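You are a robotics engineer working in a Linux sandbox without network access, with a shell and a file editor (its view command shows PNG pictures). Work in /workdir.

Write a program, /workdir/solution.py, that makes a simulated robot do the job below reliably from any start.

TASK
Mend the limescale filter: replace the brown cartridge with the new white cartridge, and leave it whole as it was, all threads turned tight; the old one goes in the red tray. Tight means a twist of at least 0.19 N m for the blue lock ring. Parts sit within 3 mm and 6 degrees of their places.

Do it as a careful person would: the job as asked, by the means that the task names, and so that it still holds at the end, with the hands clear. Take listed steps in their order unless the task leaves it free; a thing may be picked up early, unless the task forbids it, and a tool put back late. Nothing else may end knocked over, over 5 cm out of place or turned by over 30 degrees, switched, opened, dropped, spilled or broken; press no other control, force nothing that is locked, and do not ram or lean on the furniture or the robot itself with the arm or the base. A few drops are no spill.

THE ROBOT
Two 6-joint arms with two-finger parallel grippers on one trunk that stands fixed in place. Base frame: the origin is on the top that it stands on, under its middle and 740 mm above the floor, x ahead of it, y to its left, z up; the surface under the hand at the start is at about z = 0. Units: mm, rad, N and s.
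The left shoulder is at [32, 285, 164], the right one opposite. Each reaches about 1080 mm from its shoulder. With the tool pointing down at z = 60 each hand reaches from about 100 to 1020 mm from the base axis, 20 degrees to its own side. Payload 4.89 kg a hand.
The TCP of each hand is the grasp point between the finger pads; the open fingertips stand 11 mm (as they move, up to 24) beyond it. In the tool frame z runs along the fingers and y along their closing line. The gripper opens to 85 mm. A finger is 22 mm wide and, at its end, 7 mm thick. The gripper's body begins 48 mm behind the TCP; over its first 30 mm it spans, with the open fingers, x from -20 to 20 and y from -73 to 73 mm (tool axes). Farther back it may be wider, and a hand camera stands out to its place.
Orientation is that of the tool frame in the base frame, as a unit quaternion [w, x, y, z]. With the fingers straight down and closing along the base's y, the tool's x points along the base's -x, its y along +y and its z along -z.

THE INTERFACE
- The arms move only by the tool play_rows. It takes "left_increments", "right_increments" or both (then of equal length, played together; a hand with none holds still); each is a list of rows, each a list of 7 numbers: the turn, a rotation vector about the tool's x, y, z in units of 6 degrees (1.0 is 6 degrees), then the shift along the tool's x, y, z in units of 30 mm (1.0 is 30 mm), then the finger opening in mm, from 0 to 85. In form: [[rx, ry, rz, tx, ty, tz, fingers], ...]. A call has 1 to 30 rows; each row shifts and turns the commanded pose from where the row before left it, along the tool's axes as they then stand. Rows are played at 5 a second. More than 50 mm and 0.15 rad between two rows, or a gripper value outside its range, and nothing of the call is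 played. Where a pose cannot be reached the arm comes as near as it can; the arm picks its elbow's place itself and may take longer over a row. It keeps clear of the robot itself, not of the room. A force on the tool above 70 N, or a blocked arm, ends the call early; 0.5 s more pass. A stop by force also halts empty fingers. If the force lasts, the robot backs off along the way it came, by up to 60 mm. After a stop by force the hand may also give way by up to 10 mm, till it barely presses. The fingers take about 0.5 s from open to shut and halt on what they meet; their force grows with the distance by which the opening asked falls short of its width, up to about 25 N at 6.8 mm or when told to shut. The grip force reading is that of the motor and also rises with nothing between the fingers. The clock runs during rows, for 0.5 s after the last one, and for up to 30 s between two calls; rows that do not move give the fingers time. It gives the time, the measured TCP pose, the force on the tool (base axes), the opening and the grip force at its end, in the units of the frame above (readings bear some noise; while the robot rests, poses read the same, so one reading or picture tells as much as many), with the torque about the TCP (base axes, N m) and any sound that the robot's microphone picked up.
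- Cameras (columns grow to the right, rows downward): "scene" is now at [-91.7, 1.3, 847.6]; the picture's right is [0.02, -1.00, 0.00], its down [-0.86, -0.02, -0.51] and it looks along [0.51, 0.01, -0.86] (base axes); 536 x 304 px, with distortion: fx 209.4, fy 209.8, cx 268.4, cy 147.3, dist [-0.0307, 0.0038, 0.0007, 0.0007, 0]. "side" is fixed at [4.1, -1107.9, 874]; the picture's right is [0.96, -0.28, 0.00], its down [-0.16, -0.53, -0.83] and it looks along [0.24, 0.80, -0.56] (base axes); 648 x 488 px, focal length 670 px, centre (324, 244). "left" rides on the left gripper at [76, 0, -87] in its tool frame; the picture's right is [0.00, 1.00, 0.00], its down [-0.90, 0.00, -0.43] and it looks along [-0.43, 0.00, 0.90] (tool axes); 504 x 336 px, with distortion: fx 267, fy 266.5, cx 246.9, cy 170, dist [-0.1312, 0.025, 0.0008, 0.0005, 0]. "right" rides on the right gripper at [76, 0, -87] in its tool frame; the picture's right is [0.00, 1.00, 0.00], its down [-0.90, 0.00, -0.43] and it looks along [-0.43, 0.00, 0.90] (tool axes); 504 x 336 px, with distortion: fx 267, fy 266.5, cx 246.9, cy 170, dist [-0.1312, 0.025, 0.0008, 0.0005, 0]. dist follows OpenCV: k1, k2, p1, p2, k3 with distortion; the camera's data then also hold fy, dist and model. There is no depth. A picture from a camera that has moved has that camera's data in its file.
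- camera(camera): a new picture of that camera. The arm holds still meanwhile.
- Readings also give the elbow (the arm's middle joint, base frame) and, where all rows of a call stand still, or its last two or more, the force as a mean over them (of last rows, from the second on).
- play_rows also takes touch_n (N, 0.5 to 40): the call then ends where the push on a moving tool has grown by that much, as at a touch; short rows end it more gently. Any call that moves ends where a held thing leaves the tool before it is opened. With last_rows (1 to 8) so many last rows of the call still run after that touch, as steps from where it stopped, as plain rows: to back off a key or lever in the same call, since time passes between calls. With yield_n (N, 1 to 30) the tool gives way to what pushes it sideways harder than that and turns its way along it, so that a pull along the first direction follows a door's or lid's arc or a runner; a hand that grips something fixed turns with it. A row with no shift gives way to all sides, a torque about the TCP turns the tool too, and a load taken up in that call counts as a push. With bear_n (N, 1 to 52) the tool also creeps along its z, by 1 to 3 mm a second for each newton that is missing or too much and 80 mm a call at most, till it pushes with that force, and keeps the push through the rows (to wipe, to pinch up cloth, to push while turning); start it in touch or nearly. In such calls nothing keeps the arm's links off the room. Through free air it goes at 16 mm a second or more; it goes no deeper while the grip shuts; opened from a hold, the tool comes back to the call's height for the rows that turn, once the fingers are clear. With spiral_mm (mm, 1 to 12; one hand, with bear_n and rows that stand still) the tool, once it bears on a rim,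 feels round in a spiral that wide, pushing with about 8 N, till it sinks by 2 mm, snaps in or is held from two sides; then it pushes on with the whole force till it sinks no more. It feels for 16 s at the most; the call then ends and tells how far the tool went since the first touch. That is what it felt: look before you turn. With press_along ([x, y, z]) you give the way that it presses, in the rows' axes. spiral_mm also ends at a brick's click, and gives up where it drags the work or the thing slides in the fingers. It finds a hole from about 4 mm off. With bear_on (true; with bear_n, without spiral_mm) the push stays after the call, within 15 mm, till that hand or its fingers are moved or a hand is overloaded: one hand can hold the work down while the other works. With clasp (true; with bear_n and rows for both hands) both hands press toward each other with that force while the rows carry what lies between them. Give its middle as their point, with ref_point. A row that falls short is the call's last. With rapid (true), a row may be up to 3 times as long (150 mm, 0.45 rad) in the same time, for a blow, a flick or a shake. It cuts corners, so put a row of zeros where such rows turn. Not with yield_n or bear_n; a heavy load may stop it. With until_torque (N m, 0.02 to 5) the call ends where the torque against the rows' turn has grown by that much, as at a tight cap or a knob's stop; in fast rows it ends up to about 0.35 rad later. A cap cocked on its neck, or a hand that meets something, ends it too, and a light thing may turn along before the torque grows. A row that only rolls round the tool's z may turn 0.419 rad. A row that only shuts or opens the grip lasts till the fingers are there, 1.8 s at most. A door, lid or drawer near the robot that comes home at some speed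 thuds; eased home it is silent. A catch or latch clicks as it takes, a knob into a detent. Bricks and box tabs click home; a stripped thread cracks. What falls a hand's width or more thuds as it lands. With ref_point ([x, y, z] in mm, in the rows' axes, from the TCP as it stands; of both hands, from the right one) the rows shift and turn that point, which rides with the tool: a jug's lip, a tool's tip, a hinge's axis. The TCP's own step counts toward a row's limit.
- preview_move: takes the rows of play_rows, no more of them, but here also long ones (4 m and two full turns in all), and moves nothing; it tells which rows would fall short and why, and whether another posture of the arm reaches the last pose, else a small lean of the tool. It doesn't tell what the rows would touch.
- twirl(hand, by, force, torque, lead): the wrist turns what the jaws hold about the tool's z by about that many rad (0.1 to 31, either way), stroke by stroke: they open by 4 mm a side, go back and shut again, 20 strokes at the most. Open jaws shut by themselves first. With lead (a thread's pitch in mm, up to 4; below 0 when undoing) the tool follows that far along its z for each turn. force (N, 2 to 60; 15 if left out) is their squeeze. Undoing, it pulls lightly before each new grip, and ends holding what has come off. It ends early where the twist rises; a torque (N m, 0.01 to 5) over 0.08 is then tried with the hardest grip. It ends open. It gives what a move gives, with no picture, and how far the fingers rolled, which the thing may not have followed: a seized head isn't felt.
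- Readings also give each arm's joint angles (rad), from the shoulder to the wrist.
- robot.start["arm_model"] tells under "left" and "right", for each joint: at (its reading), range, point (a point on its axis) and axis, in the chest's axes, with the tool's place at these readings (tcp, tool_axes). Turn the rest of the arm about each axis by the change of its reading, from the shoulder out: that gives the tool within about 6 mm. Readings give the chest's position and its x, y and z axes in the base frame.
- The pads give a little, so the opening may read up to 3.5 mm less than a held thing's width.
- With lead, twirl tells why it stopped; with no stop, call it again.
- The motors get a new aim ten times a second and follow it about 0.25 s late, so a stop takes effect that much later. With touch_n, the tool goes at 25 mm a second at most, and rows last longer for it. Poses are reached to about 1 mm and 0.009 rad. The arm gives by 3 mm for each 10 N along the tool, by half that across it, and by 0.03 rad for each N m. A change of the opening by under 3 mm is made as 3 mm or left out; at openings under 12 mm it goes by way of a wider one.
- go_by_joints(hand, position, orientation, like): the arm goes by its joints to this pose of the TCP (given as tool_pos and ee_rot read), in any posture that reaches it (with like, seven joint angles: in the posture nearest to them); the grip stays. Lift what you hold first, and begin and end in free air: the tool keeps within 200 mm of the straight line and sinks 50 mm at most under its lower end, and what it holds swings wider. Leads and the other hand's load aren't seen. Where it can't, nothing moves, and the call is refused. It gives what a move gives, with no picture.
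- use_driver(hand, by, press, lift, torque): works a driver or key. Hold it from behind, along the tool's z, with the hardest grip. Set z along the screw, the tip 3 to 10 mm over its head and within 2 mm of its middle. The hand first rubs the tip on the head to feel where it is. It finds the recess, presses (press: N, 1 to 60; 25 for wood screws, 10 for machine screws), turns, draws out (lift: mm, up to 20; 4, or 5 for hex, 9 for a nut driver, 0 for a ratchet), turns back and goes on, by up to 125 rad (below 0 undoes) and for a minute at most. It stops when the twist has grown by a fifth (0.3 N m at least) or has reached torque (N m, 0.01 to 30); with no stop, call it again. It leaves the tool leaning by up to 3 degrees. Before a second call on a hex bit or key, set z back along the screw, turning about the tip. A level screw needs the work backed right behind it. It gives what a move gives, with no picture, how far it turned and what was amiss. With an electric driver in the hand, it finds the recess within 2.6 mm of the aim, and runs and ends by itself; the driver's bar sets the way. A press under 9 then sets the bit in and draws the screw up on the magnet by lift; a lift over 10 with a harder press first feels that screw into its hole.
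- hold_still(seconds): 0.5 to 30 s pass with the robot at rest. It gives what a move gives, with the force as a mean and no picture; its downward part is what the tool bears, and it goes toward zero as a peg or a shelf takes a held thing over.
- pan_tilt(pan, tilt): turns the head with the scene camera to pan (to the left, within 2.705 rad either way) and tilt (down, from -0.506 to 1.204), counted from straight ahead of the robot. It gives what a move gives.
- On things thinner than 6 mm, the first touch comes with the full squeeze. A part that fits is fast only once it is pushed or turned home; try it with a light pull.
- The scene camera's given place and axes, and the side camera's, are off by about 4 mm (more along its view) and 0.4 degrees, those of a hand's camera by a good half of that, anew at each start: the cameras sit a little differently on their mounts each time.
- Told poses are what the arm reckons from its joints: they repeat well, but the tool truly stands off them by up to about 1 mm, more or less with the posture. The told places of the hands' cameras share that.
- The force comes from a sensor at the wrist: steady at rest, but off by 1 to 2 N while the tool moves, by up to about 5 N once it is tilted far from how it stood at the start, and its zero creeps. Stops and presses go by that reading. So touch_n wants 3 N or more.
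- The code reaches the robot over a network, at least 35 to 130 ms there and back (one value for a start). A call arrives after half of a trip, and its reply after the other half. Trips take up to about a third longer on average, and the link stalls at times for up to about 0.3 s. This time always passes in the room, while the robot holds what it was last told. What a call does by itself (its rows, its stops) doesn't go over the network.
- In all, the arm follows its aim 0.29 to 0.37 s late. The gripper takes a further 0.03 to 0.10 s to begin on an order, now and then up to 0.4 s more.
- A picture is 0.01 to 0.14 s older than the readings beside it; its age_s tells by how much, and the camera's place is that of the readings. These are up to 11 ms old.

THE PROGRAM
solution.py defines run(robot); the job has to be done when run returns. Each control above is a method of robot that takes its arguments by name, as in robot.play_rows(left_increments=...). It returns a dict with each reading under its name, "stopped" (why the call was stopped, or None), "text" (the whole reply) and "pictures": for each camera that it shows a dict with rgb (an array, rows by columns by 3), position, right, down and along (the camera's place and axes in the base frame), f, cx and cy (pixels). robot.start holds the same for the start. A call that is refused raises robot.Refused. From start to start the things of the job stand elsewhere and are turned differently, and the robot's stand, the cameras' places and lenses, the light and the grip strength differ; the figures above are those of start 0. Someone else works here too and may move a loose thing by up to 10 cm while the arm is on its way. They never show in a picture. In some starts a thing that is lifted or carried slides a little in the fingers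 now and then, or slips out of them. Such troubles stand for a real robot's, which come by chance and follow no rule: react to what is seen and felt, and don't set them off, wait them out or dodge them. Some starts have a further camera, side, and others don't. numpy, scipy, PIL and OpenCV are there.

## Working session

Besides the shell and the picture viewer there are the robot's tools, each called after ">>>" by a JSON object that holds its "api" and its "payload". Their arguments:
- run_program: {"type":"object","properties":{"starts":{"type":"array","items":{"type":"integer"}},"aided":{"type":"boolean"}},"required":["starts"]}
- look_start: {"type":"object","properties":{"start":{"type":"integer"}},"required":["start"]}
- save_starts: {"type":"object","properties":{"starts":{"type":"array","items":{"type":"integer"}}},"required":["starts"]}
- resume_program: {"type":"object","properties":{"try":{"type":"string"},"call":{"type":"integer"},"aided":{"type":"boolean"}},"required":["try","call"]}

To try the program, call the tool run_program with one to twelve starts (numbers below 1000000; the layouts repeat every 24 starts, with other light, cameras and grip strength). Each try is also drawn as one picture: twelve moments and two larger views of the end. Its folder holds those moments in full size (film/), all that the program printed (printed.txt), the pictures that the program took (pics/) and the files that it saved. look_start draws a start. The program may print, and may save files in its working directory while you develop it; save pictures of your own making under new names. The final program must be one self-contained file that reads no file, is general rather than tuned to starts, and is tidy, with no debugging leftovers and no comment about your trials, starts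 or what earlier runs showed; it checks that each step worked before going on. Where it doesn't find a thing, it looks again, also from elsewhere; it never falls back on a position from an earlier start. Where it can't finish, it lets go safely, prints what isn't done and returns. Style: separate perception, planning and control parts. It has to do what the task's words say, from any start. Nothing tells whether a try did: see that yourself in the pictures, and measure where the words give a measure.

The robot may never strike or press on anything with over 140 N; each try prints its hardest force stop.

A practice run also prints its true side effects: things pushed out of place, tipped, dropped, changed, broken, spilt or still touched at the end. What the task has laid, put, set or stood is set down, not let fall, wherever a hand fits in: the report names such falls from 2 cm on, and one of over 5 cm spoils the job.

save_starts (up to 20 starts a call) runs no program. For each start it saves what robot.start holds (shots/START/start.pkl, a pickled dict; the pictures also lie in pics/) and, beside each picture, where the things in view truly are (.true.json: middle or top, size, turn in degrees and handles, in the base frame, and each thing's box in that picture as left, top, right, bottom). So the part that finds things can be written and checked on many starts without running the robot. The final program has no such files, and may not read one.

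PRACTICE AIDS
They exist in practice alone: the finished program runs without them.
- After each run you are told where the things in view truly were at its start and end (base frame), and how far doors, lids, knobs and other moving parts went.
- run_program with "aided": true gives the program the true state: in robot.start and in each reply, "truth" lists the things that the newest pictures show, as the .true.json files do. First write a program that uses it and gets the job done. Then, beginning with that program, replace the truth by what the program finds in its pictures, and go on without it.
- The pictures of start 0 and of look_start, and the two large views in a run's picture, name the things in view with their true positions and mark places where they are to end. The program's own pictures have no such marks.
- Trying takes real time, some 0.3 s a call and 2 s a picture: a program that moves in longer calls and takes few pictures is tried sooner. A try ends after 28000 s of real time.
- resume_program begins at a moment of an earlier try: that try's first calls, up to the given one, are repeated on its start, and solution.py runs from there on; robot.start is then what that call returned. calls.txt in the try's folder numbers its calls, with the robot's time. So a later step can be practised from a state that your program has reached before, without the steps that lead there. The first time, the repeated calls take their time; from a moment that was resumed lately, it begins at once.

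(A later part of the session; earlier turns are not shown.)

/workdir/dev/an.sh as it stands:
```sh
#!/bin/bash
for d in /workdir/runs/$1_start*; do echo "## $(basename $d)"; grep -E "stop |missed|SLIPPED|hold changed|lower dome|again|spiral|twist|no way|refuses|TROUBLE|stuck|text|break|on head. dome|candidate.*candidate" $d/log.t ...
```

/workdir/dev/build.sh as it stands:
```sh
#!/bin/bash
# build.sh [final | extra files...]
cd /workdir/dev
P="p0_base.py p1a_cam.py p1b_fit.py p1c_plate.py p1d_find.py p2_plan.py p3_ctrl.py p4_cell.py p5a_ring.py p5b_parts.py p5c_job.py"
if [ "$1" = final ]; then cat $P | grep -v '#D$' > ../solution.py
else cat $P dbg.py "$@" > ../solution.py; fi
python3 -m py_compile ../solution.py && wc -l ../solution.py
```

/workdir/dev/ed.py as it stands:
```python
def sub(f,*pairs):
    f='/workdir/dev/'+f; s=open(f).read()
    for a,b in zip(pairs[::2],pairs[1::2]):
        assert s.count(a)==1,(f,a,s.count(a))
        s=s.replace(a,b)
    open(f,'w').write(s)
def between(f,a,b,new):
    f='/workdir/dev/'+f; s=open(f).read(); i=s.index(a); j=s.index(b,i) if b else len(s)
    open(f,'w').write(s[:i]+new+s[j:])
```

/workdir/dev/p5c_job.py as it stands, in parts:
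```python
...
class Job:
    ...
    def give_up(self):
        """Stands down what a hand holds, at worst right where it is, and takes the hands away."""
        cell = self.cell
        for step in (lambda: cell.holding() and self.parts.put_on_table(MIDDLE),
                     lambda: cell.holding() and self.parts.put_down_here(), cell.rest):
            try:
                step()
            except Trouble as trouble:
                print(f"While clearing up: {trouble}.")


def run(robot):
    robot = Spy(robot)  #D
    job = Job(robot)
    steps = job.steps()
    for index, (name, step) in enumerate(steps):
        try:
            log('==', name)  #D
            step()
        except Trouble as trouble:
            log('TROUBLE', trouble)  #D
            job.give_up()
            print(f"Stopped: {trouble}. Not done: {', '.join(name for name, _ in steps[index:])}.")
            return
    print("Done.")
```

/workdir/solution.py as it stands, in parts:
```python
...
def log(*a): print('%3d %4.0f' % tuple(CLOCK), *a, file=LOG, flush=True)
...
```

>>> {"api": "run_program", "payload": {"starts": [101,103,108,110], "aided": true}}

```text
start 101: the program ran to its end; ended at 879 s after 633 calls; force stops 0; side effects: none; picture: runs/029_start101/film.png
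truly, at the start (base frame, mm): limescale filter head middle [291.0, -65.0, 29.0], turned -177.0 degrees; white cartridge middle [214.0, 170.0, 46.0], turned 166.0 degrees; clear filter dome middle [291.0, -65.0, 85.0], turned -177.0 degrees; blue lock ring middle [291.0, -65.0, 52.0], turned -177.0 degrees; brown cartridge middle [291.0, -65.0, 80.0], turned -177.0 degrees; scale scrap top [201.0, -274.0, 4.0], turned -56.0 degrees; limescale filter leaflet middle [509.0, -349.0, 133.0], turned -91.0 degrees; blue pyjama top middle [449.0, 368.0, 23.0], its own corners (two of the hem, then the upper outer ends) [[360.0, 348.0, 2.0], [430.0, 289.0, 15.0], [504.0, 280.0, 11.0], [414.0, 469.0, 1.0]], the middle of its top edge [556.0, 334.0, 14.0], 24% lying open
truly, at the end (base frame, mm): limescale filter head middle [292.0, -62.0, 29.0], turned -177.0 degrees; white cartridge middle [291.0, -62.0, 80.0], turned 166.0 degrees; clear filter dome middle [291.0, -62.0, 85.0], turned -179.0 degrees; blue lock ring middle [292.0, -62.0, 52.0], turned -111.0 degrees; brown cartridge middle [199.0, -275.0, 42.0], turned 152.0 degrees; scale scrap top [201.0, -274.0, 4.0], turned -56.0 degrees; muddy handkerchief middle [-353.0, -832.0, 21.0], its own corners [[-233.0, -752.0, 21.0], [-426.0, -712.0, 21.0], [-467.0, -907.0, 21.0], [-274.0, -947.0, 21.0]], 100% lying open
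Done.

start 103: the program ran to its end; ended at 675 s after 480 calls; force stops 0; side effects: none; picture: runs/029_start103/film.png
truly, at the start (base frame, mm): limescale filter head middle [226.0, 48.0, 29.0], turned -141.0 degrees; white cartridge middle [263.0, 204.0, 46.0], turned -146.0 degrees; clear filter dome middle [226.0, 48.0, 85.0], turned -141.0 degrees; blue lock ring middle [226.0, 48.0, 52.0], turned -141.0 degrees; brown cartridge middle [226.0, 48.0, 80.0], turned -141.0 degrees; scale scrap top [354.0, -249.0, 4.0], turned -116.0 degrees; blue pyjama top middle [599.0, 418.0, 23.0], its own corners (two of the hem, then the upper outer ends) [[510.0, 398.0, 2.0], [580.0, 339.0, 15.0], [654.0, 330.0, 11.0], [564.0, 519.0, 1.0]], the middle of its top edge [706.0, 384.0, 14.0], 24% lying open; limescale filter leaflet middle [631.0, -352.0, 133.0], turned -86.0 degrees; red tray middle [354.0, -249.0, 15.0], turned -116.0 degrees; cartridge stand middle [294.0, 212.0, 10.0], turned -68.0 degrees
truly, at the end (base frame, mm): limescale filter head middle [224.0, 48.0, 29.0], turned -144.0 degrees; white cartridge middle [224.0, 48.0, 80.0], turned -148.0 degrees; clear filter dome middle [224.0, 48.0, 85.0], turned -144.0 degrees; blue lock ring middle [224.0, 48.0, 52.0], turned -95.0 degrees; brown cartridge middle [354.0, -248.0, 42.0], turned -142.0 degrees; scale scrap top [354.0, -249.0, 4.0], turned -116.0 degrees; muddy handkerchief middle [-203.0, -782.0, 21.0], its own corners [[-83.0, -702.0, 21.0], [-276.0, -662.0, 21.0], [-317.0, -857.0, 21.0], [-124.0, -897.0, 21.0]], 100% lying open
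Done.

start 108: the program ran to its end; ended at 667 s after 477 calls; force stops 0; side effects: none; picture: runs/029_start108/film.png
truly, at the start (base frame, mm): limescale filter head middle [235.0, 96.0, 29.0], turned -152.0 degrees; white cartridge middle [309.0, 263.0, 46.0], turned -70.0 degrees; clear filter dome middle [235.0, 96.0, 85.0], turned -152.0 degrees; blue lock ring middle [235.0, 96.0, 52.0], turned -152.0 degrees; brown cartridge middle [235.0, 96.0, 80.0], turned -152.0 degrees; scale scrap top [278.0, -247.0, 4.0], turned -66.0 degrees; limescale filter leaflet middle [589.0, -259.0, 133.0], turned -85.0 degrees; blue pyjama top middle [549.0, 468.0, 23.0], its own corners (two of the hem, then the upper outer ends) [[460.0, 448.0, 2.0], [530.0, 389.0, 15.0], [604.0, 380.0, 11.0], [514.0, 569.0, 1.0]], the middle of its top edge [656.0, 434.0, 14.0], 24% lying open; cartridge stand middle [262.0, 268.0, 10.0], turned -84.0 degrees
truly, at the end (base frame, mm): limescale filter head middle [236.0, 97.0, 29.0], turned -154.0 degrees; white cartridge middle [236.0, 97.0, 80.0], turned -72.0 degrees; clear filter dome middle [236.0, 96.0, 85.0], turned -154.0 degrees; blue lock ring middle [236.0, 97.0, 52.0], turned -93.0 degrees; brown cartridge middle [278.0, -248.0, 42.0], turned -152.0 degrees; scale scrap top [278.0, -247.0, 4.0], turned -66.0 degrees; muddy handkerchief middle [-253.0, -732.0, 21.0], its own corners [[-133.0, -652.0, 21.0], [-326.0, -612.0, 21.0], [-367.0, -807.0, 21.0], [-174.0, -847.0, 21.0]], 100% lying open
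Done.

start 110: the program ran to its end; ended at 1134 s after 763 calls; force stops 0; side effects: none; picture: runs/029_start110/film.png
truly, at the start (base frame, mm): limescale filter head middle [77.0, -125.0, 29.0], turned 133.0 degrees; white cartridge middle [310.0, -118.0, 14.0], turned 40.0 degrees; clear filter dome middle [77.0, -125.0, 85.0], turned 133.0 degrees; blue lock ring middle [77.0, -125.0, 52.0], turned 133.0 degrees; brown cartridge middle [77.0, -125.0, 80.0], turned 133.0 degrees; scale scrap top [-4.0, 194.0, 4.0], turned 130.0 degrees; blue pyjama top middle [296.0, -506.0, 23.0], its own corners (two of the hem, then the upper outer ends) [[345.0, -430.0, 2.0], [254.0, -438.0, 15.0], [195.0, -484.0, 11.0], [393.0, -553.0, 1.0]], the middle of its top edge [197.0, -559.0, 14.0], 24% lying open; cartridge stand middle [397.0, -164.0, 10.0], turned 129.0 degrees; yellow soap middle [474.0, 57.0, 11.0], turned 144.0 degrees
truly, at the end (base frame, mm): limescale filter head middle [79.0, -123.0, 29.0], turned 132.0 degrees; white cartridge middle [79.0, -122.0, 80.0], turned 136.0 degrees; clear filter dome middle [78.0, -123.0, 85.0], turned 132.0 degrees; blue lock ring middle [79.0, -123.0, 52.0], turned -180.0 degrees; brown cartridge middle [-4.0, 193.0, 42.0], turned 135.0 degrees; scale scrap top [-4.0, 194.0, 4.0], turned 130.0 degrees; damp guest towel middle [-265.0, 685.0, 35.0], its own corners [[-307.0, 599.0, 23.0], [-198.0, 631.0, 23.0], [-218.0, 862.0, 23.0], [-408.0, 692.0, 24.0]], 49% lying open
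Done.
```

```bash
cd /workdir; W=190 dev/an.sh 029; for s in 101 103 108 110; do grep -h "pull" runs/029_start$s/log.txt; done; cat runs/029_start101/printed.txt | tail -5 | cut -c1-400; ls runs/029_start101
```

```text
## 029_start101
152  193    break 0.48 [-1.8 -2.9 20.2]
161  203    loose? twist= 0.01
391  545 lower dome short 5.5 F [-0.2 -0.2 -1.1]
392  546    again short 0.0 F [-0.4  0.8  1.4]
400  554    on head? dome 7.2 sup 0.60
622  855    turned 1100 [0.0, 0.06, 0.13, 0.08, 0.15, 0.17, 0.21, 0.24, 0.2, 0.22, 0.62] twist 0.89
627  860    on head? dome 1.6 sup 0.56
## 029_start103
156  190    break 0.38 [-2.  -0.8 14.4]
165  200    loose? twist= 0.10
337  461 lower dome short 5.9 F [ 0.8  0.1 -0.9]
338  463    again short 0.3 F [0.9 0.2 0.9]
344  467    on head? dome 6.9 sup 0.52
442  620    turned 1074 [0.0, 0.03, 0.01, 0.03, -0.02, -0.03, 0.1, 0.11, 0.19, 0.2, 0.23, 0.27, 0.34, 0.36, 0.32] twist 0.26
457  639    turned 1080 [0.0, 0.42, 0.39] twist 0.32
471  654    turned 1086 [0.0, 0.51, 0.84] twist 0.71
476  660    on head? dome 0.8 sup 0.60
## 029_start108
162  198    break 0.31 [-2.3  4.2 24.8]
171  207    loose? twist= 0.05
341  467 lower dome short 5.8 F [ 0.3 -0.2 -2.2]
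342  469    again short -0.1 F [-0.1  0.3  0. ]
348  473    on head? dome 6.2 sup 0.67
450  625    turned 1080 [0.0, 0.03, 0.07, 0.07, 0.06, 0.07, 0.06, 0.08, 0.16, 0.15, 0.16, 0.28, 0.22, 0.19, 0.24] twist 0.26
466  646    turned 1088 [0.0, 0.34, 0.36, 0.84] twist 0.67
471  651    on head? dome 0.9 sup 0.71
## 029_start110
168  207    break 0.40 [ 1.6 -2.5 10.8]
177  217    loose? twist= 0.14
385  536    hold changed [ 0.3 57.8 -0.2  0. ] [-0.2 65.8  0.4  0. ]
443  650    stop left  1 (left hand): the held thing left the tool [350.7  32.5  81.8] [ 1.4 -1.5  0.6]
443  650 SLIPPED white cartridge [350.7  32.5  81.8]
512  760    hold changed [ 0.  58.   0.4  0. ] [-0.4 64.8  1.   0. ]
545  808 lower dome short 5.6 F [-0.4  1.3 -1.1]
546  810    again short 0.2 F [ 0.4  0.5 -0.1]
554  817    on head? dome 5.7 sup 0.60
719 1075    turned 1082 [0.0, 0.15, 0.19, 0.25, 0.34, 0.39, 0.41] twist 0.21
735 1091    turned 1092 [0.0, 0.32, 0.38, 0.41, 0.41] twist 0.28
750 1107    turned 1100 [0.0, 0.38, 0.31, 0.53] twist 0.43
757 1114    on head? dome -0.1 sup 0.65
300  413    pull 0.8
240  331    pull 0.8
246  336    pull 0.8
316  420    pull 0.5
Done.
calls.txt
film
film.png
log.txt
pics
printed.txt
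solution.py
survey.pkl
```

View /workdir/runs/029_start101/film.png

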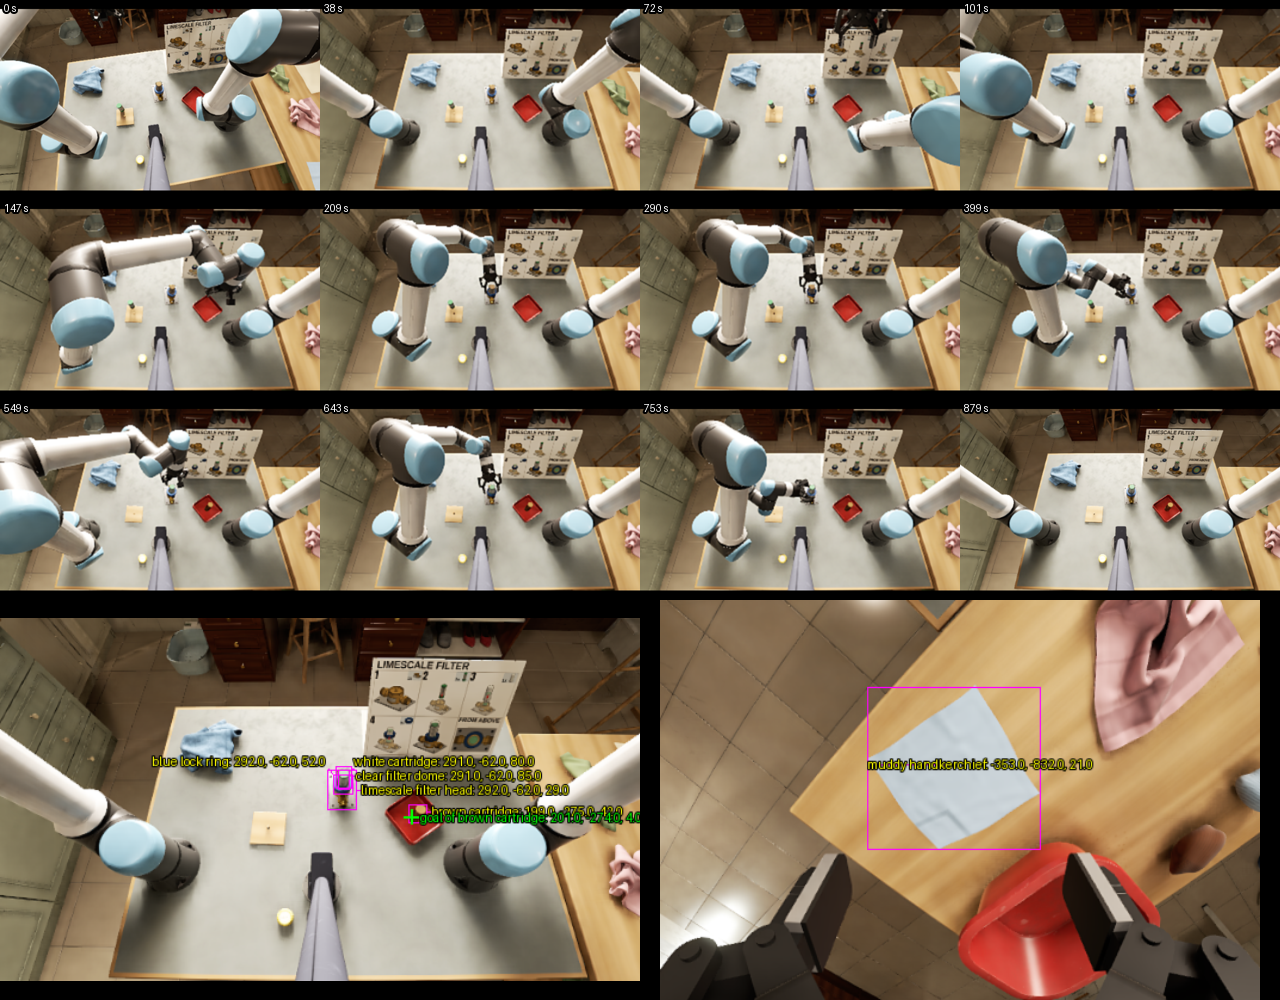

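```bash
cd /workdir/dev; python3 - <<'E'
from ed import *
sub('p5c_job.py','''            except Trouble as trouble:
                print(f"While''','''            except (Trouble, cell.robot.Refused) as trouble:
                print(f"While''','''        except Trouble as trouble:
            log('TROUBLE\'''','''        except (Trouble, robot.Refused) as trouble:
            log('TROUBLE\'''')
E
./build.sh final; python3 lint.py; grep -n "log(\|tr(\|TRUTH\|pickle\|open(\|truth" ../solution.py | grep -v "np.log("; grep -n "#" ../solution.py | grep -v "=====" | cut -c1-150; OMP_NUM_THREADS=1 python3 sim.py 1 4 0.1 0.02 | cut -c1-80
```

```text
2004 ../solution.py
undefined set()
unused []
attrs {'append'}
long []
23:# Shared geometry
29:# A pose of the tool whose closing line is level. At tilt 0 the fingers point down; a positive tilt
30:# leans the wrist toward the bearing `yaw`, with the hand camera on the upper side.
33:# How a round part sits in the fingers: the tool's tilt that stands it upright, and then the TCP's
34:# height over its foot and the distance of its axis ahead of the TCP, toward the camera's side.
35:# `roll` turns all that about the tool's z: it is 90 for a part that is held by its two ends.
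122:# Perception
125:# Margins, all positive inside the colour, over the log ratios red/green and blue/green.
285:# A part is seen by its coloured bands, given along its axis from its foot. `faces` tells which of a
286:# band's two end faces lie open to view.
301:DOME_DROOP = 0.15                   # the slope of its axis when the dome lies on its side
303:SEAT_Z, SPIGOT_Z = 42.0, 58.0       # dome and cartridge stand on the seat, round the spigot
404:# The head is known by the four holes in its steel plate and by the brass unions between them.
622:# Planning
625:SAFE_Z = 390.0          # a tool at this height passes over everything on the table
626:GOOD_ROOM = 14.0        # clearance that a path should keep
630:UNSEEN_X = -135.0       # behind this line the cameras see little, so the low hand stays out
631:MIDDLE = (330.0, 0.0)   # both hands reach well round this place
634:# Something for a hand to do: pose lists to choose from, the spheres that cover fingers and load,
635:# and the names of the things that it may come close to.
638:# Styles of grip on a lying part, as the tool's turn from the part's axis and its tilt. A slanted grip
639:# can stand the part on its foot; the others need less room, and serve to move it into the open.
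644:# Spheres (x, y, z, radius) that cover the hand, in the tool frame.
650:# Spheres that cover the trunk: its foot, the bracket on it and the camera's mast.
978:# Control
989:        self.span = 0.0                 # the width of what the fingers were last shut on
1125:        self.arm = None                 # the arm at work; the other one rests
1128:        self.view = None                # the latest picture of a hand camera
1132:    # ---- moving ----
1192:    # ---- looking ----
1474:        self.sightings = {}             # where each part was last known to be
1475:        self.fallen = set()             # parts that have not been in a hand since they fell
1478:    # ---- finding ----
1536:    # ---- taking ----
1672:    # ---- putting down ----
1820:            # A ring that rests on its thread no longer tells where the dome is.
1832:# The job
1835:TIGHT = 0.33            # the twist that the ring has to show, well over the 0.19 asked for
1932:            if OLD not in parts.fallen or not parts.is_in_tray(OLD):    # one that fell into the tray may stay there
1942:                expected = PITCH * TURNS * (part is DOME)       # the dome's ring rests on the top of its thread
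1966:                press = min(press + 1.5 * (twist > 0.5 * TIGHT), 11.0)      # holds the head ever faster
1 ok  420 calls 521s cpu 3s L5 leaf 66 267 left 0 [424. -17.  63.] 45 0
2 ok  423 calls 562s cpu 13s L19 leaf 47 294 left 2 [501. -37. 191.] 30 0
3 ok  453 calls 550s cpu 3s L18 leaf 49 80 left 2 [ 320. -105.   53.] 23 55
bad 0
```

>>> {"api": "run_program", "payload": {"starts": [240,241,242,243,244,245,246,247,248,249,250,251]}}

```text
start 240: the program ran to its end; ended at 765 s after 560 calls; force stops 0; side effects: none; picture: runs/030_start240/film.png
truly, at the start (base frame, mm): limescale filter head middle [227.0, -33.0, 29.0], turned -127.0 degrees; white cartridge middle [229.0, 181.0, 46.0], turned -122.0 degrees; clear filter dome middle [227.0, -33.0, 85.0], turned -127.0 degrees; blue lock ring middle [227.0, -33.0, 52.0], turned -127.0 degrees; brown cartridge middle [227.0, -33.0, 80.0], turned -127.0 degrees; scale scrap top [277.0, -233.0, 4.0], turned -74.0 degrees; limescale filter leaflet middle [550.0, -278.0, 133.0], turned -75.0 degrees; blue pyjama top middle [548.0, 418.0, 23.0], its own corners (two of the hem, then the upper outer ends) [[460.0, 398.0, 2.0], [530.0, 339.0, 15.0], [604.0, 330.0, 11.0], [513.0, 519.0, 1.0]], the middle of its top edge [656.0, 385.0, 14.0], 24% lying open; cartridge stand middle [275.0, 214.0, 10.0], turned -93.0 degrees
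truly, at the end (base frame, mm): limescale filter head middle [228.0, -36.0, 29.0], turned -127.0 degrees; white cartridge middle [228.0, -36.0, 80.0], turned -122.0 degrees; clear filter dome middle [228.0, -37.0, 85.0], turned -129.0 degrees; blue lock ring middle [228.0, -36.0, 52.0], turned -68.0 degrees; brown cartridge middle [277.0, -233.0, 42.0], turned -127.0 degrees; scale scrap top [277.0, -233.0, 4.0], turned -74.0 degrees; muddy handkerchief middle [-252.0, -782.0, 21.0], its own corners [[-133.0, -702.0, 21.0], [-326.0, -662.0, 21.0], [-367.0, -857.0, 21.0], [-174.0, -897.0, 21.0]], 100% lying open
Done.

start 241: the program ran to its end; ended at 747 s after 532 calls; force stops 0; side effects: none; picture: runs/030_start241/film.png
truly, at the start (base frame, mm): limescale filter head middle [277.0, 5.0, 29.0], turned -86.0 degrees; white cartridge middle [248.0, 211.0, 46.0], turned -2.0 degrees; clear filter dome middle [277.0, 5.0, 85.0], turned -86.0 degrees; blue lock ring middle [277.0, 5.0, 52.0], turned -86.0 degrees; brown cartridge middle [277.0, 5.0, 80.0], turned -86.0 degrees; scale scrap top [237.0, -217.0, 4.0], turned -75.0 degrees; limescale filter leaflet middle [495.0, -370.0, 133.0], turned -81.0 degrees; blue pyjama top middle [498.0, 418.0, 23.0], its own corners (two of the hem, then the upper outer ends) [[410.0, 398.0, 2.0], [480.0, 339.0, 15.0], [554.0, 330.0, 11.0], [463.0, 519.0, 1.0]], the middle of its top edge [606.0, 385.0, 14.0], 24% lying open
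truly, at the end (base frame, mm): limescale filter head middle [279.0, 7.0, 29.0], turned -86.0 degrees; white cartridge middle [280.0, 8.0, 80.0], turned -11.0 degrees; clear filter dome middle [280.0, 8.0, 85.0], turned -91.0 degrees; blue lock ring middle [279.0, 7.0, 52.0], turned -61.0 degrees; brown cartridge middle [236.0, -218.0, 42.0], turned -85.0 degrees; scale scrap top [237.0, -217.0, 4.0], turned -75.0 degrees; muddy handkerchief middle [-302.0, -782.0, 21.0], its own corners [[-183.0, -702.0, 21.0], [-376.0, -662.0, 21.0], [-417.0, -857.0, 21.0], [-224.0, -897.0, 21.0]], 100% lying open
Done.

start 242: the program ran to its end; ended at 903 s after 585 calls; force stops 0; side effects: none; picture: runs/030_start242/film.png
truly, at the start (base frame, mm): limescale filter head middle [244.0, 21.0, 29.0], turned -117.0 degrees; white cartridge middle [185.0, 265.0, 14.0], turned 147.0 degrees; clear filter dome middle [244.0, 21.0, 85.0], turned -117.0 degrees; blue lock ring middle [244.0, 21.0, 52.0], turned -117.0 degrees; brown cartridge middle [244.0, 21.0, 80.0], turned -117.0 degrees; scale scrap top [92.0, -193.0, 4.0], turned -121.0 degrees; limescale filter leaflet middle [416.0, -358.0, 133.0], turned -90.0 degrees; blue pyjama top middle [399.0, 418.0, 23.0], its own corners (two of the hem, then the upper outer ends) [[310.0, 398.0, 2.0], [380.0, 339.0, 15.0], [454.0, 330.0, 11.0], [364.0, 519.0, 1.0]], the middle of its top edge [506.0, 384.0, 14.0], 24% lying open
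truly, at the end (base frame, mm): limescale filter head middle [245.0, 24.0, 29.0], turned -119.0 degrees; white cartridge middle [245.0, 24.0, 80.0], turned 91.0 degrees; clear filter dome middle [245.0, 24.0, 85.0], turned -118.0 degrees; blue lock ring middle [245.0, 24.0, 52.0], turned -81.0 degrees; brown cartridge middle [92.0, -193.0, 42.0], turned -117.0 degrees; scale scrap top [92.0, -193.0, 4.0], turned -121.0 degrees; muddy handkerchief middle [-403.0, -782.0, 21.0], its own corners [[-283.0, -702.0, 21.0], [-476.0, -662.0, 21.0], [-517.0, -857.0, 21.0], [-324.0, -897.0, 21.0]], 100% lying open; damp guest towel middle [-48.0, -822.0, 35.0], its own corners [[43.0, -791.0, 23.0], [-56.0, -736.0, 23.0], [-206.0, -914.0, 23.0], [49.0, -928.0, 24.0]], 49% lying open
Done.

start 243: the program ran to its end; ended at 887 s after 636 calls; force stops 0; side effects: none; picture: runs/030_start243/film.png
truly, at the start (base frame, mm): limescale filter head middle [174.0, 39.0, 29.0], turned -67.0 degrees; white cartridge middle [220.0, 312.0, 14.0], turned 27.0 degrees; clear filter dome middle [174.0, 39.0, 85.0], turned -67.0 degrees; blue lock ring middle [174.0, 39.0, 52.0], turned -67.0 degrees; brown cartridge middle [174.0, 39.0, 80.0], turned -67.0 degrees; scale scrap top [275.0, -156.0, 4.0], turned -59.0 degrees; blue pyjama top middle [498.0, 468.0, 23.0], its own corners (two of the hem, then the upper outer ends) [[410.0, 448.0, 2.0], [480.0, 389.0, 15.0], [554.0, 380.0, 11.0], [463.0, 569.0, 1.0]], the middle of its top edge [606.0, 435.0, 14.0], 24% lying open; limescale filter leaflet middle [542.0, -322.0, 133.0], turned -96.0 degrees; red tray middle [275.0, -156.0, 15.0], turned -59.0 degrees; cartridge stand middle [237.0, 221.0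, 10.0], turned -61.0 degrees
truly, at the end (base frame, mm): limescale filter head middle [172.0, 40.0, 29.0], turned -67.0 degrees; white cartridge middle [172.0, 40.0, 80.0], turned -6.0 degrees; clear filter dome middle [172.0, 40.0, 85.0], turned -67.0 degrees; blue lock ring middle [172.0, 40.0, 52.0], turned -7.0 degrees; brown cartridge middle [274.0, -157.0, 42.0], turned -68.0 degrees; scale scrap top [275.0, -156.0, 4.0], turned -59.0 degrees; muddy handkerchief middle [-302.0, -732.0, 21.0], its own corners [[-183.0, -652.0, 21.0], [-376.0, -612.0, 21.0], [-417.0, -807.0, 21.0], [-224.0, -847.0, 21.0]], 100% lying open
Done.

start 244: the program ran to its end; ended at 843 s after 568 calls; force stops 0; side effects: none; picture: runs/030_start244/film.png
truly, at the start (base frame, mm): limescale filter head middle [396.0, -114.0, 29.0], turned -14.0 degrees; white cartridge middle [262.0, 186.0, 46.0], turned 66.0 degrees; clear filter dome middle [396.0, -114.0, 85.0], turned -14.0 degrees; blue lock ring middle [396.0, -114.0, 52.0], turned -14.0 degrees; brown cartridge middle [396.0, -114.0, 80.0], turned -14.0 degrees; scale scrap top [287.0, -302.0, 4.0], turned -93.0 degrees; limescale filter leaflet middle [612.0, -382.0, 133.0], turned -90.0 degrees; blue pyjama top middle [549.0, 368.0, 23.0], its own corners (two of the hem, then the upper outer ends) [[460.0, 348.0, 2.0], [530.0, 289.0, 15.0], [604.0, 280.0, 11.0], [513.0, 469.0, 1.0]], the middle of its top edge [656.0, 335.0, 14.0], 24% lying open; red tray middle [287.0, -302.0, 15.0], turned -93.0 degrees
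truly, at the end (base frame, mm): limescale filter head middle [397.0, -113.0, 29.0], turned -14.0 degrees; white cartridge middle [397.0, -114.0, 80.0], turned 65.0 degrees; clear filter dome middle [397.0, -114.0, 85.0], turned -14.0 degrees; blue lock ring middle [397.0, -113.0, 52.0], turned 56.0 degrees; brown cartridge middle [286.0, -303.0, 42.0], turned -13.0 degrees; scale scrap top [287.0, -302.0, 4.0], turned -93.0 degrees; muddy handkerchief middle [-252.0, -832.0, 21.0], its own corners [[-133.0, -752.0, 21.0], [-326.0, -712.0, 21.0], [-367.0, -907.0, 21.0], [-174.0, -947.0, 21.0]], 100% lying open
Done.

start 245: the program ran to its end; ended at 809 s after 578 calls; force stops 0; side effects: none; picture: runs/030_start245/film.png
truly, at the start (base frame, mm): limescale filter head middle [291.0, -64.0, 29.0], turned -177.0 degrees; white cartridge middle [214.0, 171.0, 46.0], turned 166.0 degrees; clear filter dome middle [291.0, -64.0, 85.0], turned -177.0 degrees; blue lock ring middle [291.0, -64.0, 52.0], turned -177.0 degrees; brown cartridge middle [291.0, -64.0, 80.0], turned -177.0 degrees; scale scrap top [201.0, -274.0, 4.0], turned -56.0 degrees; limescale filter leaflet middle [509.0, -349.0, 133.0], turned -91.0 degrees; blue pyjama top middle [449.0, 368.0, 23.0], its own corners (two of the hem, then the upper outer ends) [[360.0, 348.0, 2.0], [430.0, 289.0, 15.0], [504.0, 280.0, 11.0], [413.0, 469.0, 1.0]], the middle of its top edge [556.0, 335.0, 14.0], 24% lying open
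truly, at the end (base frame, mm): limescale filter head middle [294.0, -63.0, 29.0], turned -178.0 degrees; white cartridge middle [294.0, -64.0, 80.0], turned 165.0 degrees; clear filter dome middle [294.0, -64.0, 85.0], turned -178.0 degrees; blue lock ring middle [294.0, -63.0, 52.0], turned -121.0 degrees; brown cartridge middle [200.0, -274.0, 42.0], turned 152.0 degrees; scale scrap top [201.0, -274.0, 4.0], turned -56.0 degrees; muddy handkerchief middle [-352.0, -832.0, 21.0], its own corners [[-233.0, -752.0, 21.0], [-426.0, -712.0, 21.0], [-467.0, -907.0, 21.0], [-274.0, -947.0, 21.0]], 100% lying open
Done.

start 246: the program ran to its end; ended at 837 s after 549 calls; force stops 0; side effects: none; picture: runs/030_start246/film.png
truly, at the start (base frame, mm): limescale filter head middle [251.0, 40.0, 29.0], turned -117.0 degrees; white cartridge middle [384.0, 296.0, 14.0], turned -24.0 degrees; clear filter dome middle [251.0, 40.0, 85.0], turned -117.0 degrees; blue lock ring middle [251.0, 40.0, 52.0], turned -117.0 degrees; brown cartridge middle [251.0, 40.0, 80.0], turned -117.0 degrees; scale scrap top [360.0, -305.0, 4.0], turned -85.0 degrees; blue pyjama top middle [599.0, 418.0, 23.0], its own corners (two of the hem, then the upper outer ends) [[510.0, 398.0, 2.0], [580.0, 339.0, 15.0], [654.0, 330.0, 11.0], [564.0, 519.0, 1.0]], the middle of its top edge [706.0, 384.0, 14.0], 24% lying open; limescale filter leaflet middle [611.0, -327.0, 133.0], turned -75.0 degrees; red tray middle [360.0, -305.0, 15.0], turned -85.0 degrees
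truly, at the end (base frame, mm): limescale filter head middle [253.0, 39.0, 29.0], turned -119.0 degrees; white cartridge middle [253.0, 39.0, 80.0], turned 41.0 degrees; clear filter dome middle [253.0, 39.0, 85.0], turned -118.0 degrees; blue lock ring middle [253.0, 39.0, 52.0], turned -31.0 degrees; brown cartridge middle [360.0, -306.0, 42.0], turned -117.0 degrees; scale scrap top [360.0, -305.0, 4.0], turned -85.0 degrees; muddy handkerchief middle [-203.0, -782.0, 21.0], its own corners [[-83.0, -702.0, 21.0], [-276.0, -662.0, 21.0], [-317.0, -857.0, 21.0], [-124.0, -897.0, 21.0]], 100% lying open
Done.

start 247: the program ran to its end; ended at 671 s after 470 calls; force stops 0; side effects: none; picture: runs/030_start247/film.png
truly, at the start (base frame, mm): limescale filter head middle [226.0, 48.0, 29.0], turned -141.0 degrees; white cartridge middle [263.0, 205.0, 46.0], turned -146.0 degrees; clear filter dome middle [226.0, 48.0, 85.0], turned -141.0 degrees; blue lock ring middle [226.0, 48.0, 52.0], turned -141.0 degrees; brown cartridge middle [226.0, 48.0, 80.0], turned -141.0 degrees; scale scrap top [354.0, -249.0, 4.0], turned -116.0 degrees; limescale filter leaflet middle [631.0, -352.0, 133.0], turned -86.0 degrees; blue pyjama top middle [598.0, 418.0, 23.0], its own corners (two of the hem, then the upper outer ends) [[510.0, 398.0, 2.0], [580.0, 339.0, 15.0], [654.0, 330.0, 11.0], [563.0, 519.0, 1.0]], the middle of its top edge [706.0, 385.0, 14.0], 24% lying open; red tray middle [354.0, -249.0, 15.0], turned -116.0 degrees; cartridge stand middle [294.0, 212.0, 10.0], turned -68.0 degrees
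truly, at the end (base frame, mm): limescale filter head middle [227.0, 49.0, 29.0], turned -142.0 degrees; white cartridge middle [226.0, 49.0, 80.0], turned -154.0 degrees; clear filter dome middle [226.0, 48.0, 85.0], turned -150.0 degrees; blue lock ring middle [227.0, 49.0, 52.0], turned -89.0 degrees; brown cartridge middle [354.0, -249.0, 42.0], turned -141.0 degrees; scale scrap top [354.0, -249.0, 4.0], turned -116.0 degrees; muddy handkerchief middle [-202.0, -782.0, 21.0], its own corners [[-83.0, -702.0, 21.0], [-276.0, -662.0, 21.0], [-317.0, -857.0, 21.0], [-124.0, -897.0, 21.0]], 100% lying open
Done.

start 248: the program ran to its end; ended at 852 s after 635 calls; force stops 0; side effects: none; picture: runs/030_start248/film.png
truly, at the start (base frame, mm): limescale filter head middle [263.0, 20.0, 29.0], turned -96.0 degrees; white cartridge middle [350.0, 274.0, 14.0], turned -15.0 degrees; clear filter dome middle [263.0, 20.0, 85.0], turned -96.0 degrees; blue lock ring middle [263.0, 20.0, 52.0], turned -96.0 degrees; brown cartridge middle [263.0, 20.0, 80.0], turned -96.0 degrees; scale scrap top [375.0, -283.0, 4.0], turned -62.0 degrees; limescale filter leaflet middle [632.0, -311.0, 133.0], turned -97.0 degrees; blue pyjama top middle [599.0, 418.0, 23.0], its own corners (two of the hem, then the upper outer ends) [[510.0, 398.0, 2.0], [580.0, 339.0, 15.0], [654.0, 330.0, 11.0], [564.0, 519.0, 1.0]], the middle of its top edge [706.0, 384.0, 14.0], 24% lying open; red tray middle [375.0, -283.0, 15.0], turned -62.0 degrees; cartridge stand middle [303.0, 168.0, 10.0], turned -76.0 degrees
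truly, at the end (base frame, mm): limescale filter head middle [263.0, 20.0, 29.0], turned -96.0 degrees; white cartridge middle [262.0, 20.0, 80.0], turned -120.0 degrees; clear filter dome middle [393.0, 20.0, 43.0], turned -97.0 degrees; blue lock ring middle [393.0, 20.0, 10.0], turned -46.0 degrees; brown cartridge middle [374.0, -284.0, 42.0], turned -101.0 degrees; scale scrap top [375.0, -283.0, 4.0], turned -62.0 degrees; muddy handkerchief middle [-203.0, -782.0, 21.0], its own corners [[-83.0, -702.0, 21.0], [-276.0, -662.0, 21.0], [-317.0, -857.0, 21.0], [-124.0, -897.0, 21.0]], 100% lying open
Stopped: no hand gets at the dome with the lock ring. Not done: put the dome back, tighten the lock ring, clear the hands.

start 249: the program ran to its end; ended at 742 s after 482 calls; force stops 0; side effects: none; picture: runs/030_start249/film.png
truly, at the start (base frame, mm): limescale filter head middle [130.0, -24.0, 29.0], turned -98.0 degrees; white cartridge middle [112.0, 120.0, 46.0], turned -165.0 degrees; clear filter dome middle [130.0, -24.0, 85.0], turned -98.0 degrees; blue lock ring middle [130.0, -24.0, 52.0], turned -98.0 degrees; brown cartridge middle [130.0, -24.0, 80.0], turned -98.0 degrees; scale scrap top [153.0, -279.0, 4.0], turned -87.0 degrees; limescale filter leaflet middle [475.0, -367.0, 133.0], turned -96.0 degrees; blue pyjama top middle [449.0, 368.0, 23.0], its own corners (two of the hem, then the upper outer ends) [[360.0, 348.0, 2.0], [430.0, 289.0, 15.0], [504.0, 280.0, 11.0], [414.0, 469.0, 1.0]], the middle of its top edge [556.0, 334.0, 14.0], 24% lying open
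truly, at the end (base frame, mm): limescale filter head middle [130.0, -25.0, 29.0], turned -100.0 degrees; white cartridge middle [130.0, -25.0, 80.0], turned -106.0 degrees; clear filter dome middle [130.0, -26.0, 85.0], turned -101.0 degrees; blue lock ring middle [130.0, -25.0, 52.0], turned -40.0 degrees; brown cartridge middle [152.0, -278.0, 42.0], turned -144.0 degrees; scale scrap top [153.0, -279.0, 4.0], turned -87.0 degrees; muddy handkerchief middle [-353.0, -832.0, 21.0], its own corners [[-233.0, -752.0, 21.0], [-426.0, -712.0, 21.0], [-467.0, -907.0, 21.0], [-274.0, -947.0, 21.0]], 100% lying open
Done.

start 250: the program ran to its end; ended at 720 s after 517 calls; force stops 0; side effects: none; picture: runs/030_start250/film.png
truly, at the start (base frame, mm): limescale filter head middle [270.0, 8.0, 29.0], turned -36.0 degrees; white cartridge middle [294.0, 229.0, 46.0], turned -50.0 degrees; clear filter dome middle [270.0, 8.0, 85.0], turned -36.0 degrees; blue lock ring middle [270.0, 8.0, 52.0], turned -36.0 degrees; brown cartridge middle [270.0, 8.0, 80.0], turned -36.0 degrees; scale scrap top [317.0, -269.0, 4.0], turned -107.0 degrees; limescale filter leaflet middle [564.0, -365.0, 133.0], turned -78.0 degrees; blue pyjama top middle [549.0, 368.0, 23.0], its own corners (two of the hem, then the upper outer ends) [[460.0, 348.0, 2.0], [530.0, 289.0, 15.0], [604.0, 280.0, 11.0], [514.0, 469.0, 1.0]], the middle of its top edge [656.0, 334.0, 14.0], 24% lying open; cartridge stand middle [252.0, 196.0, 10.0], turned -93.0 degrees; red tray middle [317.0, -269.0, 15.0], turned -107.0 degrees
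truly, at the end (base frame, mm): limescale filter head middle [268.0, 8.0, 29.0], turned -37.0 degrees; white cartridge middle [268.0, 8.0, 80.0], turned -51.0 degrees; clear filter dome middle [268.0, 8.0, 85.0], turned -37.0 degrees; blue lock ring middle [268.0, 8.0, 52.0], turned 10.0 degrees; brown cartridge middle [317.0, -271.0, 42.0], turned -35.0 degrees; scale scrap top [317.0, -269.0, 4.0], turned -107.0 degrees; muddy handkerchief middle [-253.0, -832.0, 21.0], its own corners [[-133.0, -752.0, 21.0], [-326.0, -712.0, 21.0], [-367.0, -907.0, 21.0], [-174.0, -947.0, 21.0]], 100% lying open
Done.

start 251: the program ran to its end; ended at 908 s after 617 calls; force stops 0; side effects: none; picture: runs/030_start251/film.png
truly, at the start (base frame, mm): limescale filter head middle [452.0, -92.0, 29.0], turned -123.0 degrees; white cartridge middle [369.0, 252.0, 38.0], turned -57.0 degrees; clear filter dome middle [452.0, -92.0, 85.0], turned -123.0 degrees; blue lock ring middle [452.0, -92.0, 52.0], turned -123.0 degrees; brown cartridge middle [452.0, -92.0, 80.0], turned -123.0 degrees; scale scrap top [281.0, -264.0, 4.0], turned -98.0 degrees; limescale filter leaflet middle [644.0, -373.0, 133.0], turned -89.0 degrees; blue pyjama top middle [598.0, 418.0, 23.0], its own corners (two of the hem, then the upper outer ends) [[510.0, 398.0, 2.0], [580.0, 339.0, 15.0], [654.0, 330.0, 11.0], [563.0, 519.0, 1.0]], the middle of its top edge [706.0, 385.0, 14.0], 24% lying open; cartridge stand middle [280.0, 204.0, 10.0], turned -122.0 degrees; red tray middle [281.0, -264.0, 15.0], turned -98.0 degrees
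truly, at the end (base frame, mm): limescale filter head middle [454.0, -90.0, 29.0], turned -122.0 degrees; white cartridge middle [454.0, -90.0, 80.0], turned -57.0 degrees; clear filter dome middle [454.0, -90.0, 85.0], turned -122.0 degrees; blue lock ring middle [454.0, -90.0, 52.0], turned -52.0 degrees; brown cartridge middle [281.0, -264.0, 42.0], turned -121.0 degrees; scale scrap top [281.0, -264.0, 4.0], turned -98.0 degrees; muddy handkerchief middle [-202.0, -782.0, 21.0], its own corners [[-83.0, -702.0, 21.0], [-276.0, -662.0, 21.0], [-317.0, -857.0, 21.0], [-124.0, -897.0, 21.0]], 100% lying open
Done.
```

```bash
cd /workdir; cp solution.py dev/solution_v030.py; cd runs/030_start248; ls pics | grep png | tr '\n' ' '; tail -150 calls.txt | cut -c1-70 | awk 'NR%2==1{a=$0;next}{printf "%-72s %s\n",a,$0}'
```

```text
000_left.png 000_right.png 000_scene.png 000_side.png 018_scene.png 026_right.png 032_right.png 037_right.png 043_right.png 049_right.png 054_right.png 060_right.png 066_right.png 071_right.png 086_left.png 091_left.png 097_left.png 101_left.png 104_left.png 107_left.png 110_left.png 116_left.png 121_left.png 127_left.png 133_left.png 138_left.png 144_left.png 150_left.png 156_left.png 159_left.png 164_left.png 170_left.png 175_left.png 178_left.png 182_left.png 185_left.png 189_left.png 296_left.png 304_left.png 309_left.png 318_left.png 327_left.png 333_left.png 338_left.png 346_left.png 353_left.png 359_left.png 369_left.png 374_left.png 379_left.png 384_left.png 389_left.png 395_left.png 400_left.png 405_left.png 417_right.png 422_right.png 425_right.png 431_right.png 436_right.png 441_right.png 451_left.png 456_left.png 476_left.png 482_scene.png 488_right.png 491_right.png 496_right.png 501_right.png 504_right.png 510_right.png 513_right.png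 518_right.png 523_right.png 535_left.png 540_left.png 543_left.png 548_left.png 553_left.png 556_left.png 559_left.png 562_left.png 565_left.png 570_left.png 576_left.png 579_left.png 587_left.png 592_left.png 600_left.png 609_left.png 618_left.png 621_left.png 626_left.png 629_left.png 635_left.png 643_left.png 646_left.png 656_left.png 663_left.png 668_left.png 680_left.png 486 659.8 s hold_still                                                   487 660.7 s play_rows
488 660.7 s camera                                                       489 660.8 s preview_move
490 662.1 s play_rows                                                    491 663.1 s hold_still
492 664.0 s play_rows                                                    493 664.1 s camera
494 664.1 s preview_move                                                 495 665.6 s play_rows
496 665.7 s camera                                                       497 666.2 s preview_move
498 670.7 s play_rows                                                    499 671.8 s hold_still
500 672.7 s play_rows                                                    501 672.7 s camera
502 672.8 s preview_move                                                 503 674.1 s play_rows
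504 675.1 s hold_still                                                   505 676.0 s play_rows
506 676.0 s camera                                                       507 676.1 s preview_move
508 677.6 s play_rows                                                    509 677.6 s camera
510 678.2 s preview_move                                                 511 679.8 s play_rows
512 679.8 s camera                                                       513 679.9 s preview_move
514 681.2 s play_rows                                                    515 681.2 s camera
516 681.3 s preview_move                                                 517 682.8 s play_rows
518 682.8 s camera                                                       519 683.9 s preview_move
520 690.2 s play_rows                                                    521 691.2 s hold_still
522 692.1 s play_rows                                                    523 692.2 s camera
524 692.4 s preview_move                                                 525 694.7 s play_rows
526 695.8 s hold_still                                                   527 696.7 s play_rows
528 696.7 s camera                                                       529 697.0 s preview_move
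530 698.9 s play_rows                                                    531 698.9 s camera
532 700.1 s play_rows                                                    533 702.0 s play_rows
534 703.1 s hold_still                                                   535 704.0 s play_rows
536 707.1 s play_rows                                                    537 709.0 s play_rows
538 710.7 s play_rows                                                    539 710.8 s camera
540 714.1 s preview_move                                                 541 716.8 s play_rows
542 717.8 s hold_still                                                   543 718.7 s play_rows
544 718.8 s camera                                                       545 719.8 s play_rows
546 723.2 s play_rows                                                    547 724.4 s play_rows
548 725.9 s play_rows                                                    549 727.2 s play_rows
550 727.2 s preview_move                                                 551 729.3 s play_rows
552 729.4 s camera                                                       553 730.6 s play_rows
554 732.5 s play_rows                                                    555 733.5 s hold_still
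556 734.4 s play_rows                                                    557 737.5 s play_rows
558 739.4 s play_rows                                                    559 741.1 s play_rows
560 741.1 s camera                                                       561 744.1 s preview_move
562 747.4 s play_rows                                                    563 748.7 s play_rows
564 753.0 s play_rows                                                    565 753.0 s preview_move
566 756.1 s play_rows                                                    567 757.2 s hold_still
568 758.1 s play_rows                                                    569 758.1 s camera
570 758.3 s preview_move                                                 571 760.6 s play_rows
572 760.7 s camera                                                       573 760.9 s preview_move
574 763.8 s play_rows                                                    575 764.8 s hold_still
576 765.7 s play_rows                                                    577 765.8 s camera
578 766.0 s preview_move                                                 579 768.3 s play_rows
580 768.3 s camera                                                       581 768.6 s preview_move
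582 771.5 s play_rows                                                    583 772.5 s hold_still
584 773.4 s play_rows                                                    585 773.5 s camera
586 774.9 s play_rows                                                    587 776.8 s play_rows
588 777.8 s hold_still                                                   589 778.7 s play_rows
590 781.8 s play_rows                                                    591 783.6 s play_rows
592 785.3 s play_rows                                                    593 785.3 s camera
594 788.1 s preview_move                                                 595 791.6 s play_rows
596 791.7 s camera                                                       597 792.7 s play_rows
598 796.1 s play_rows                                                    599 797.3 s play_rows
600 798.8 s play_rows                                                    601 799.9 s play_rows
602 800.0 s preview_move                                                 603 802.3 s play_rows
604 803.3 s hold_still                                                   605 804.2 s play_rows
606 804.3 s camera                                                       607 805.5 s play_rows
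608 806.9 s play_rows                                                    609 810.0 s play_rows
610 812.1 s play_rows                                                    611 813.4 s play_rows
612 813.4 s camera                                                       613 813.6 s preview_move
614 819.1 s play_rows                                                    615 820.2 s hold_still
616 821.1 s play_rows                                                    617 821.1 s camera
618 822.8 s play_rows                                                    619 823.9 s hold_still
620 824.8 s play_rows                                                    621 828.4 s play_rows
622 829.5 s play_rows                                                    623 831.1 s play_rows
624 832.3 s play_rows                                                    625 832.3 s preview_move
626 833.4 s play_rows                                                    627 834.5 s hold_still
628 835.4 s play_rows                                                    629 835.4 s camera
630 835.8 s preview_move                                                 631 842.5 s play_rows
632 849.2 s play_rows                                                    633 850.5 s play_rows
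634 851.6 s hold_still                                                   635 852.5 s play_rows
```

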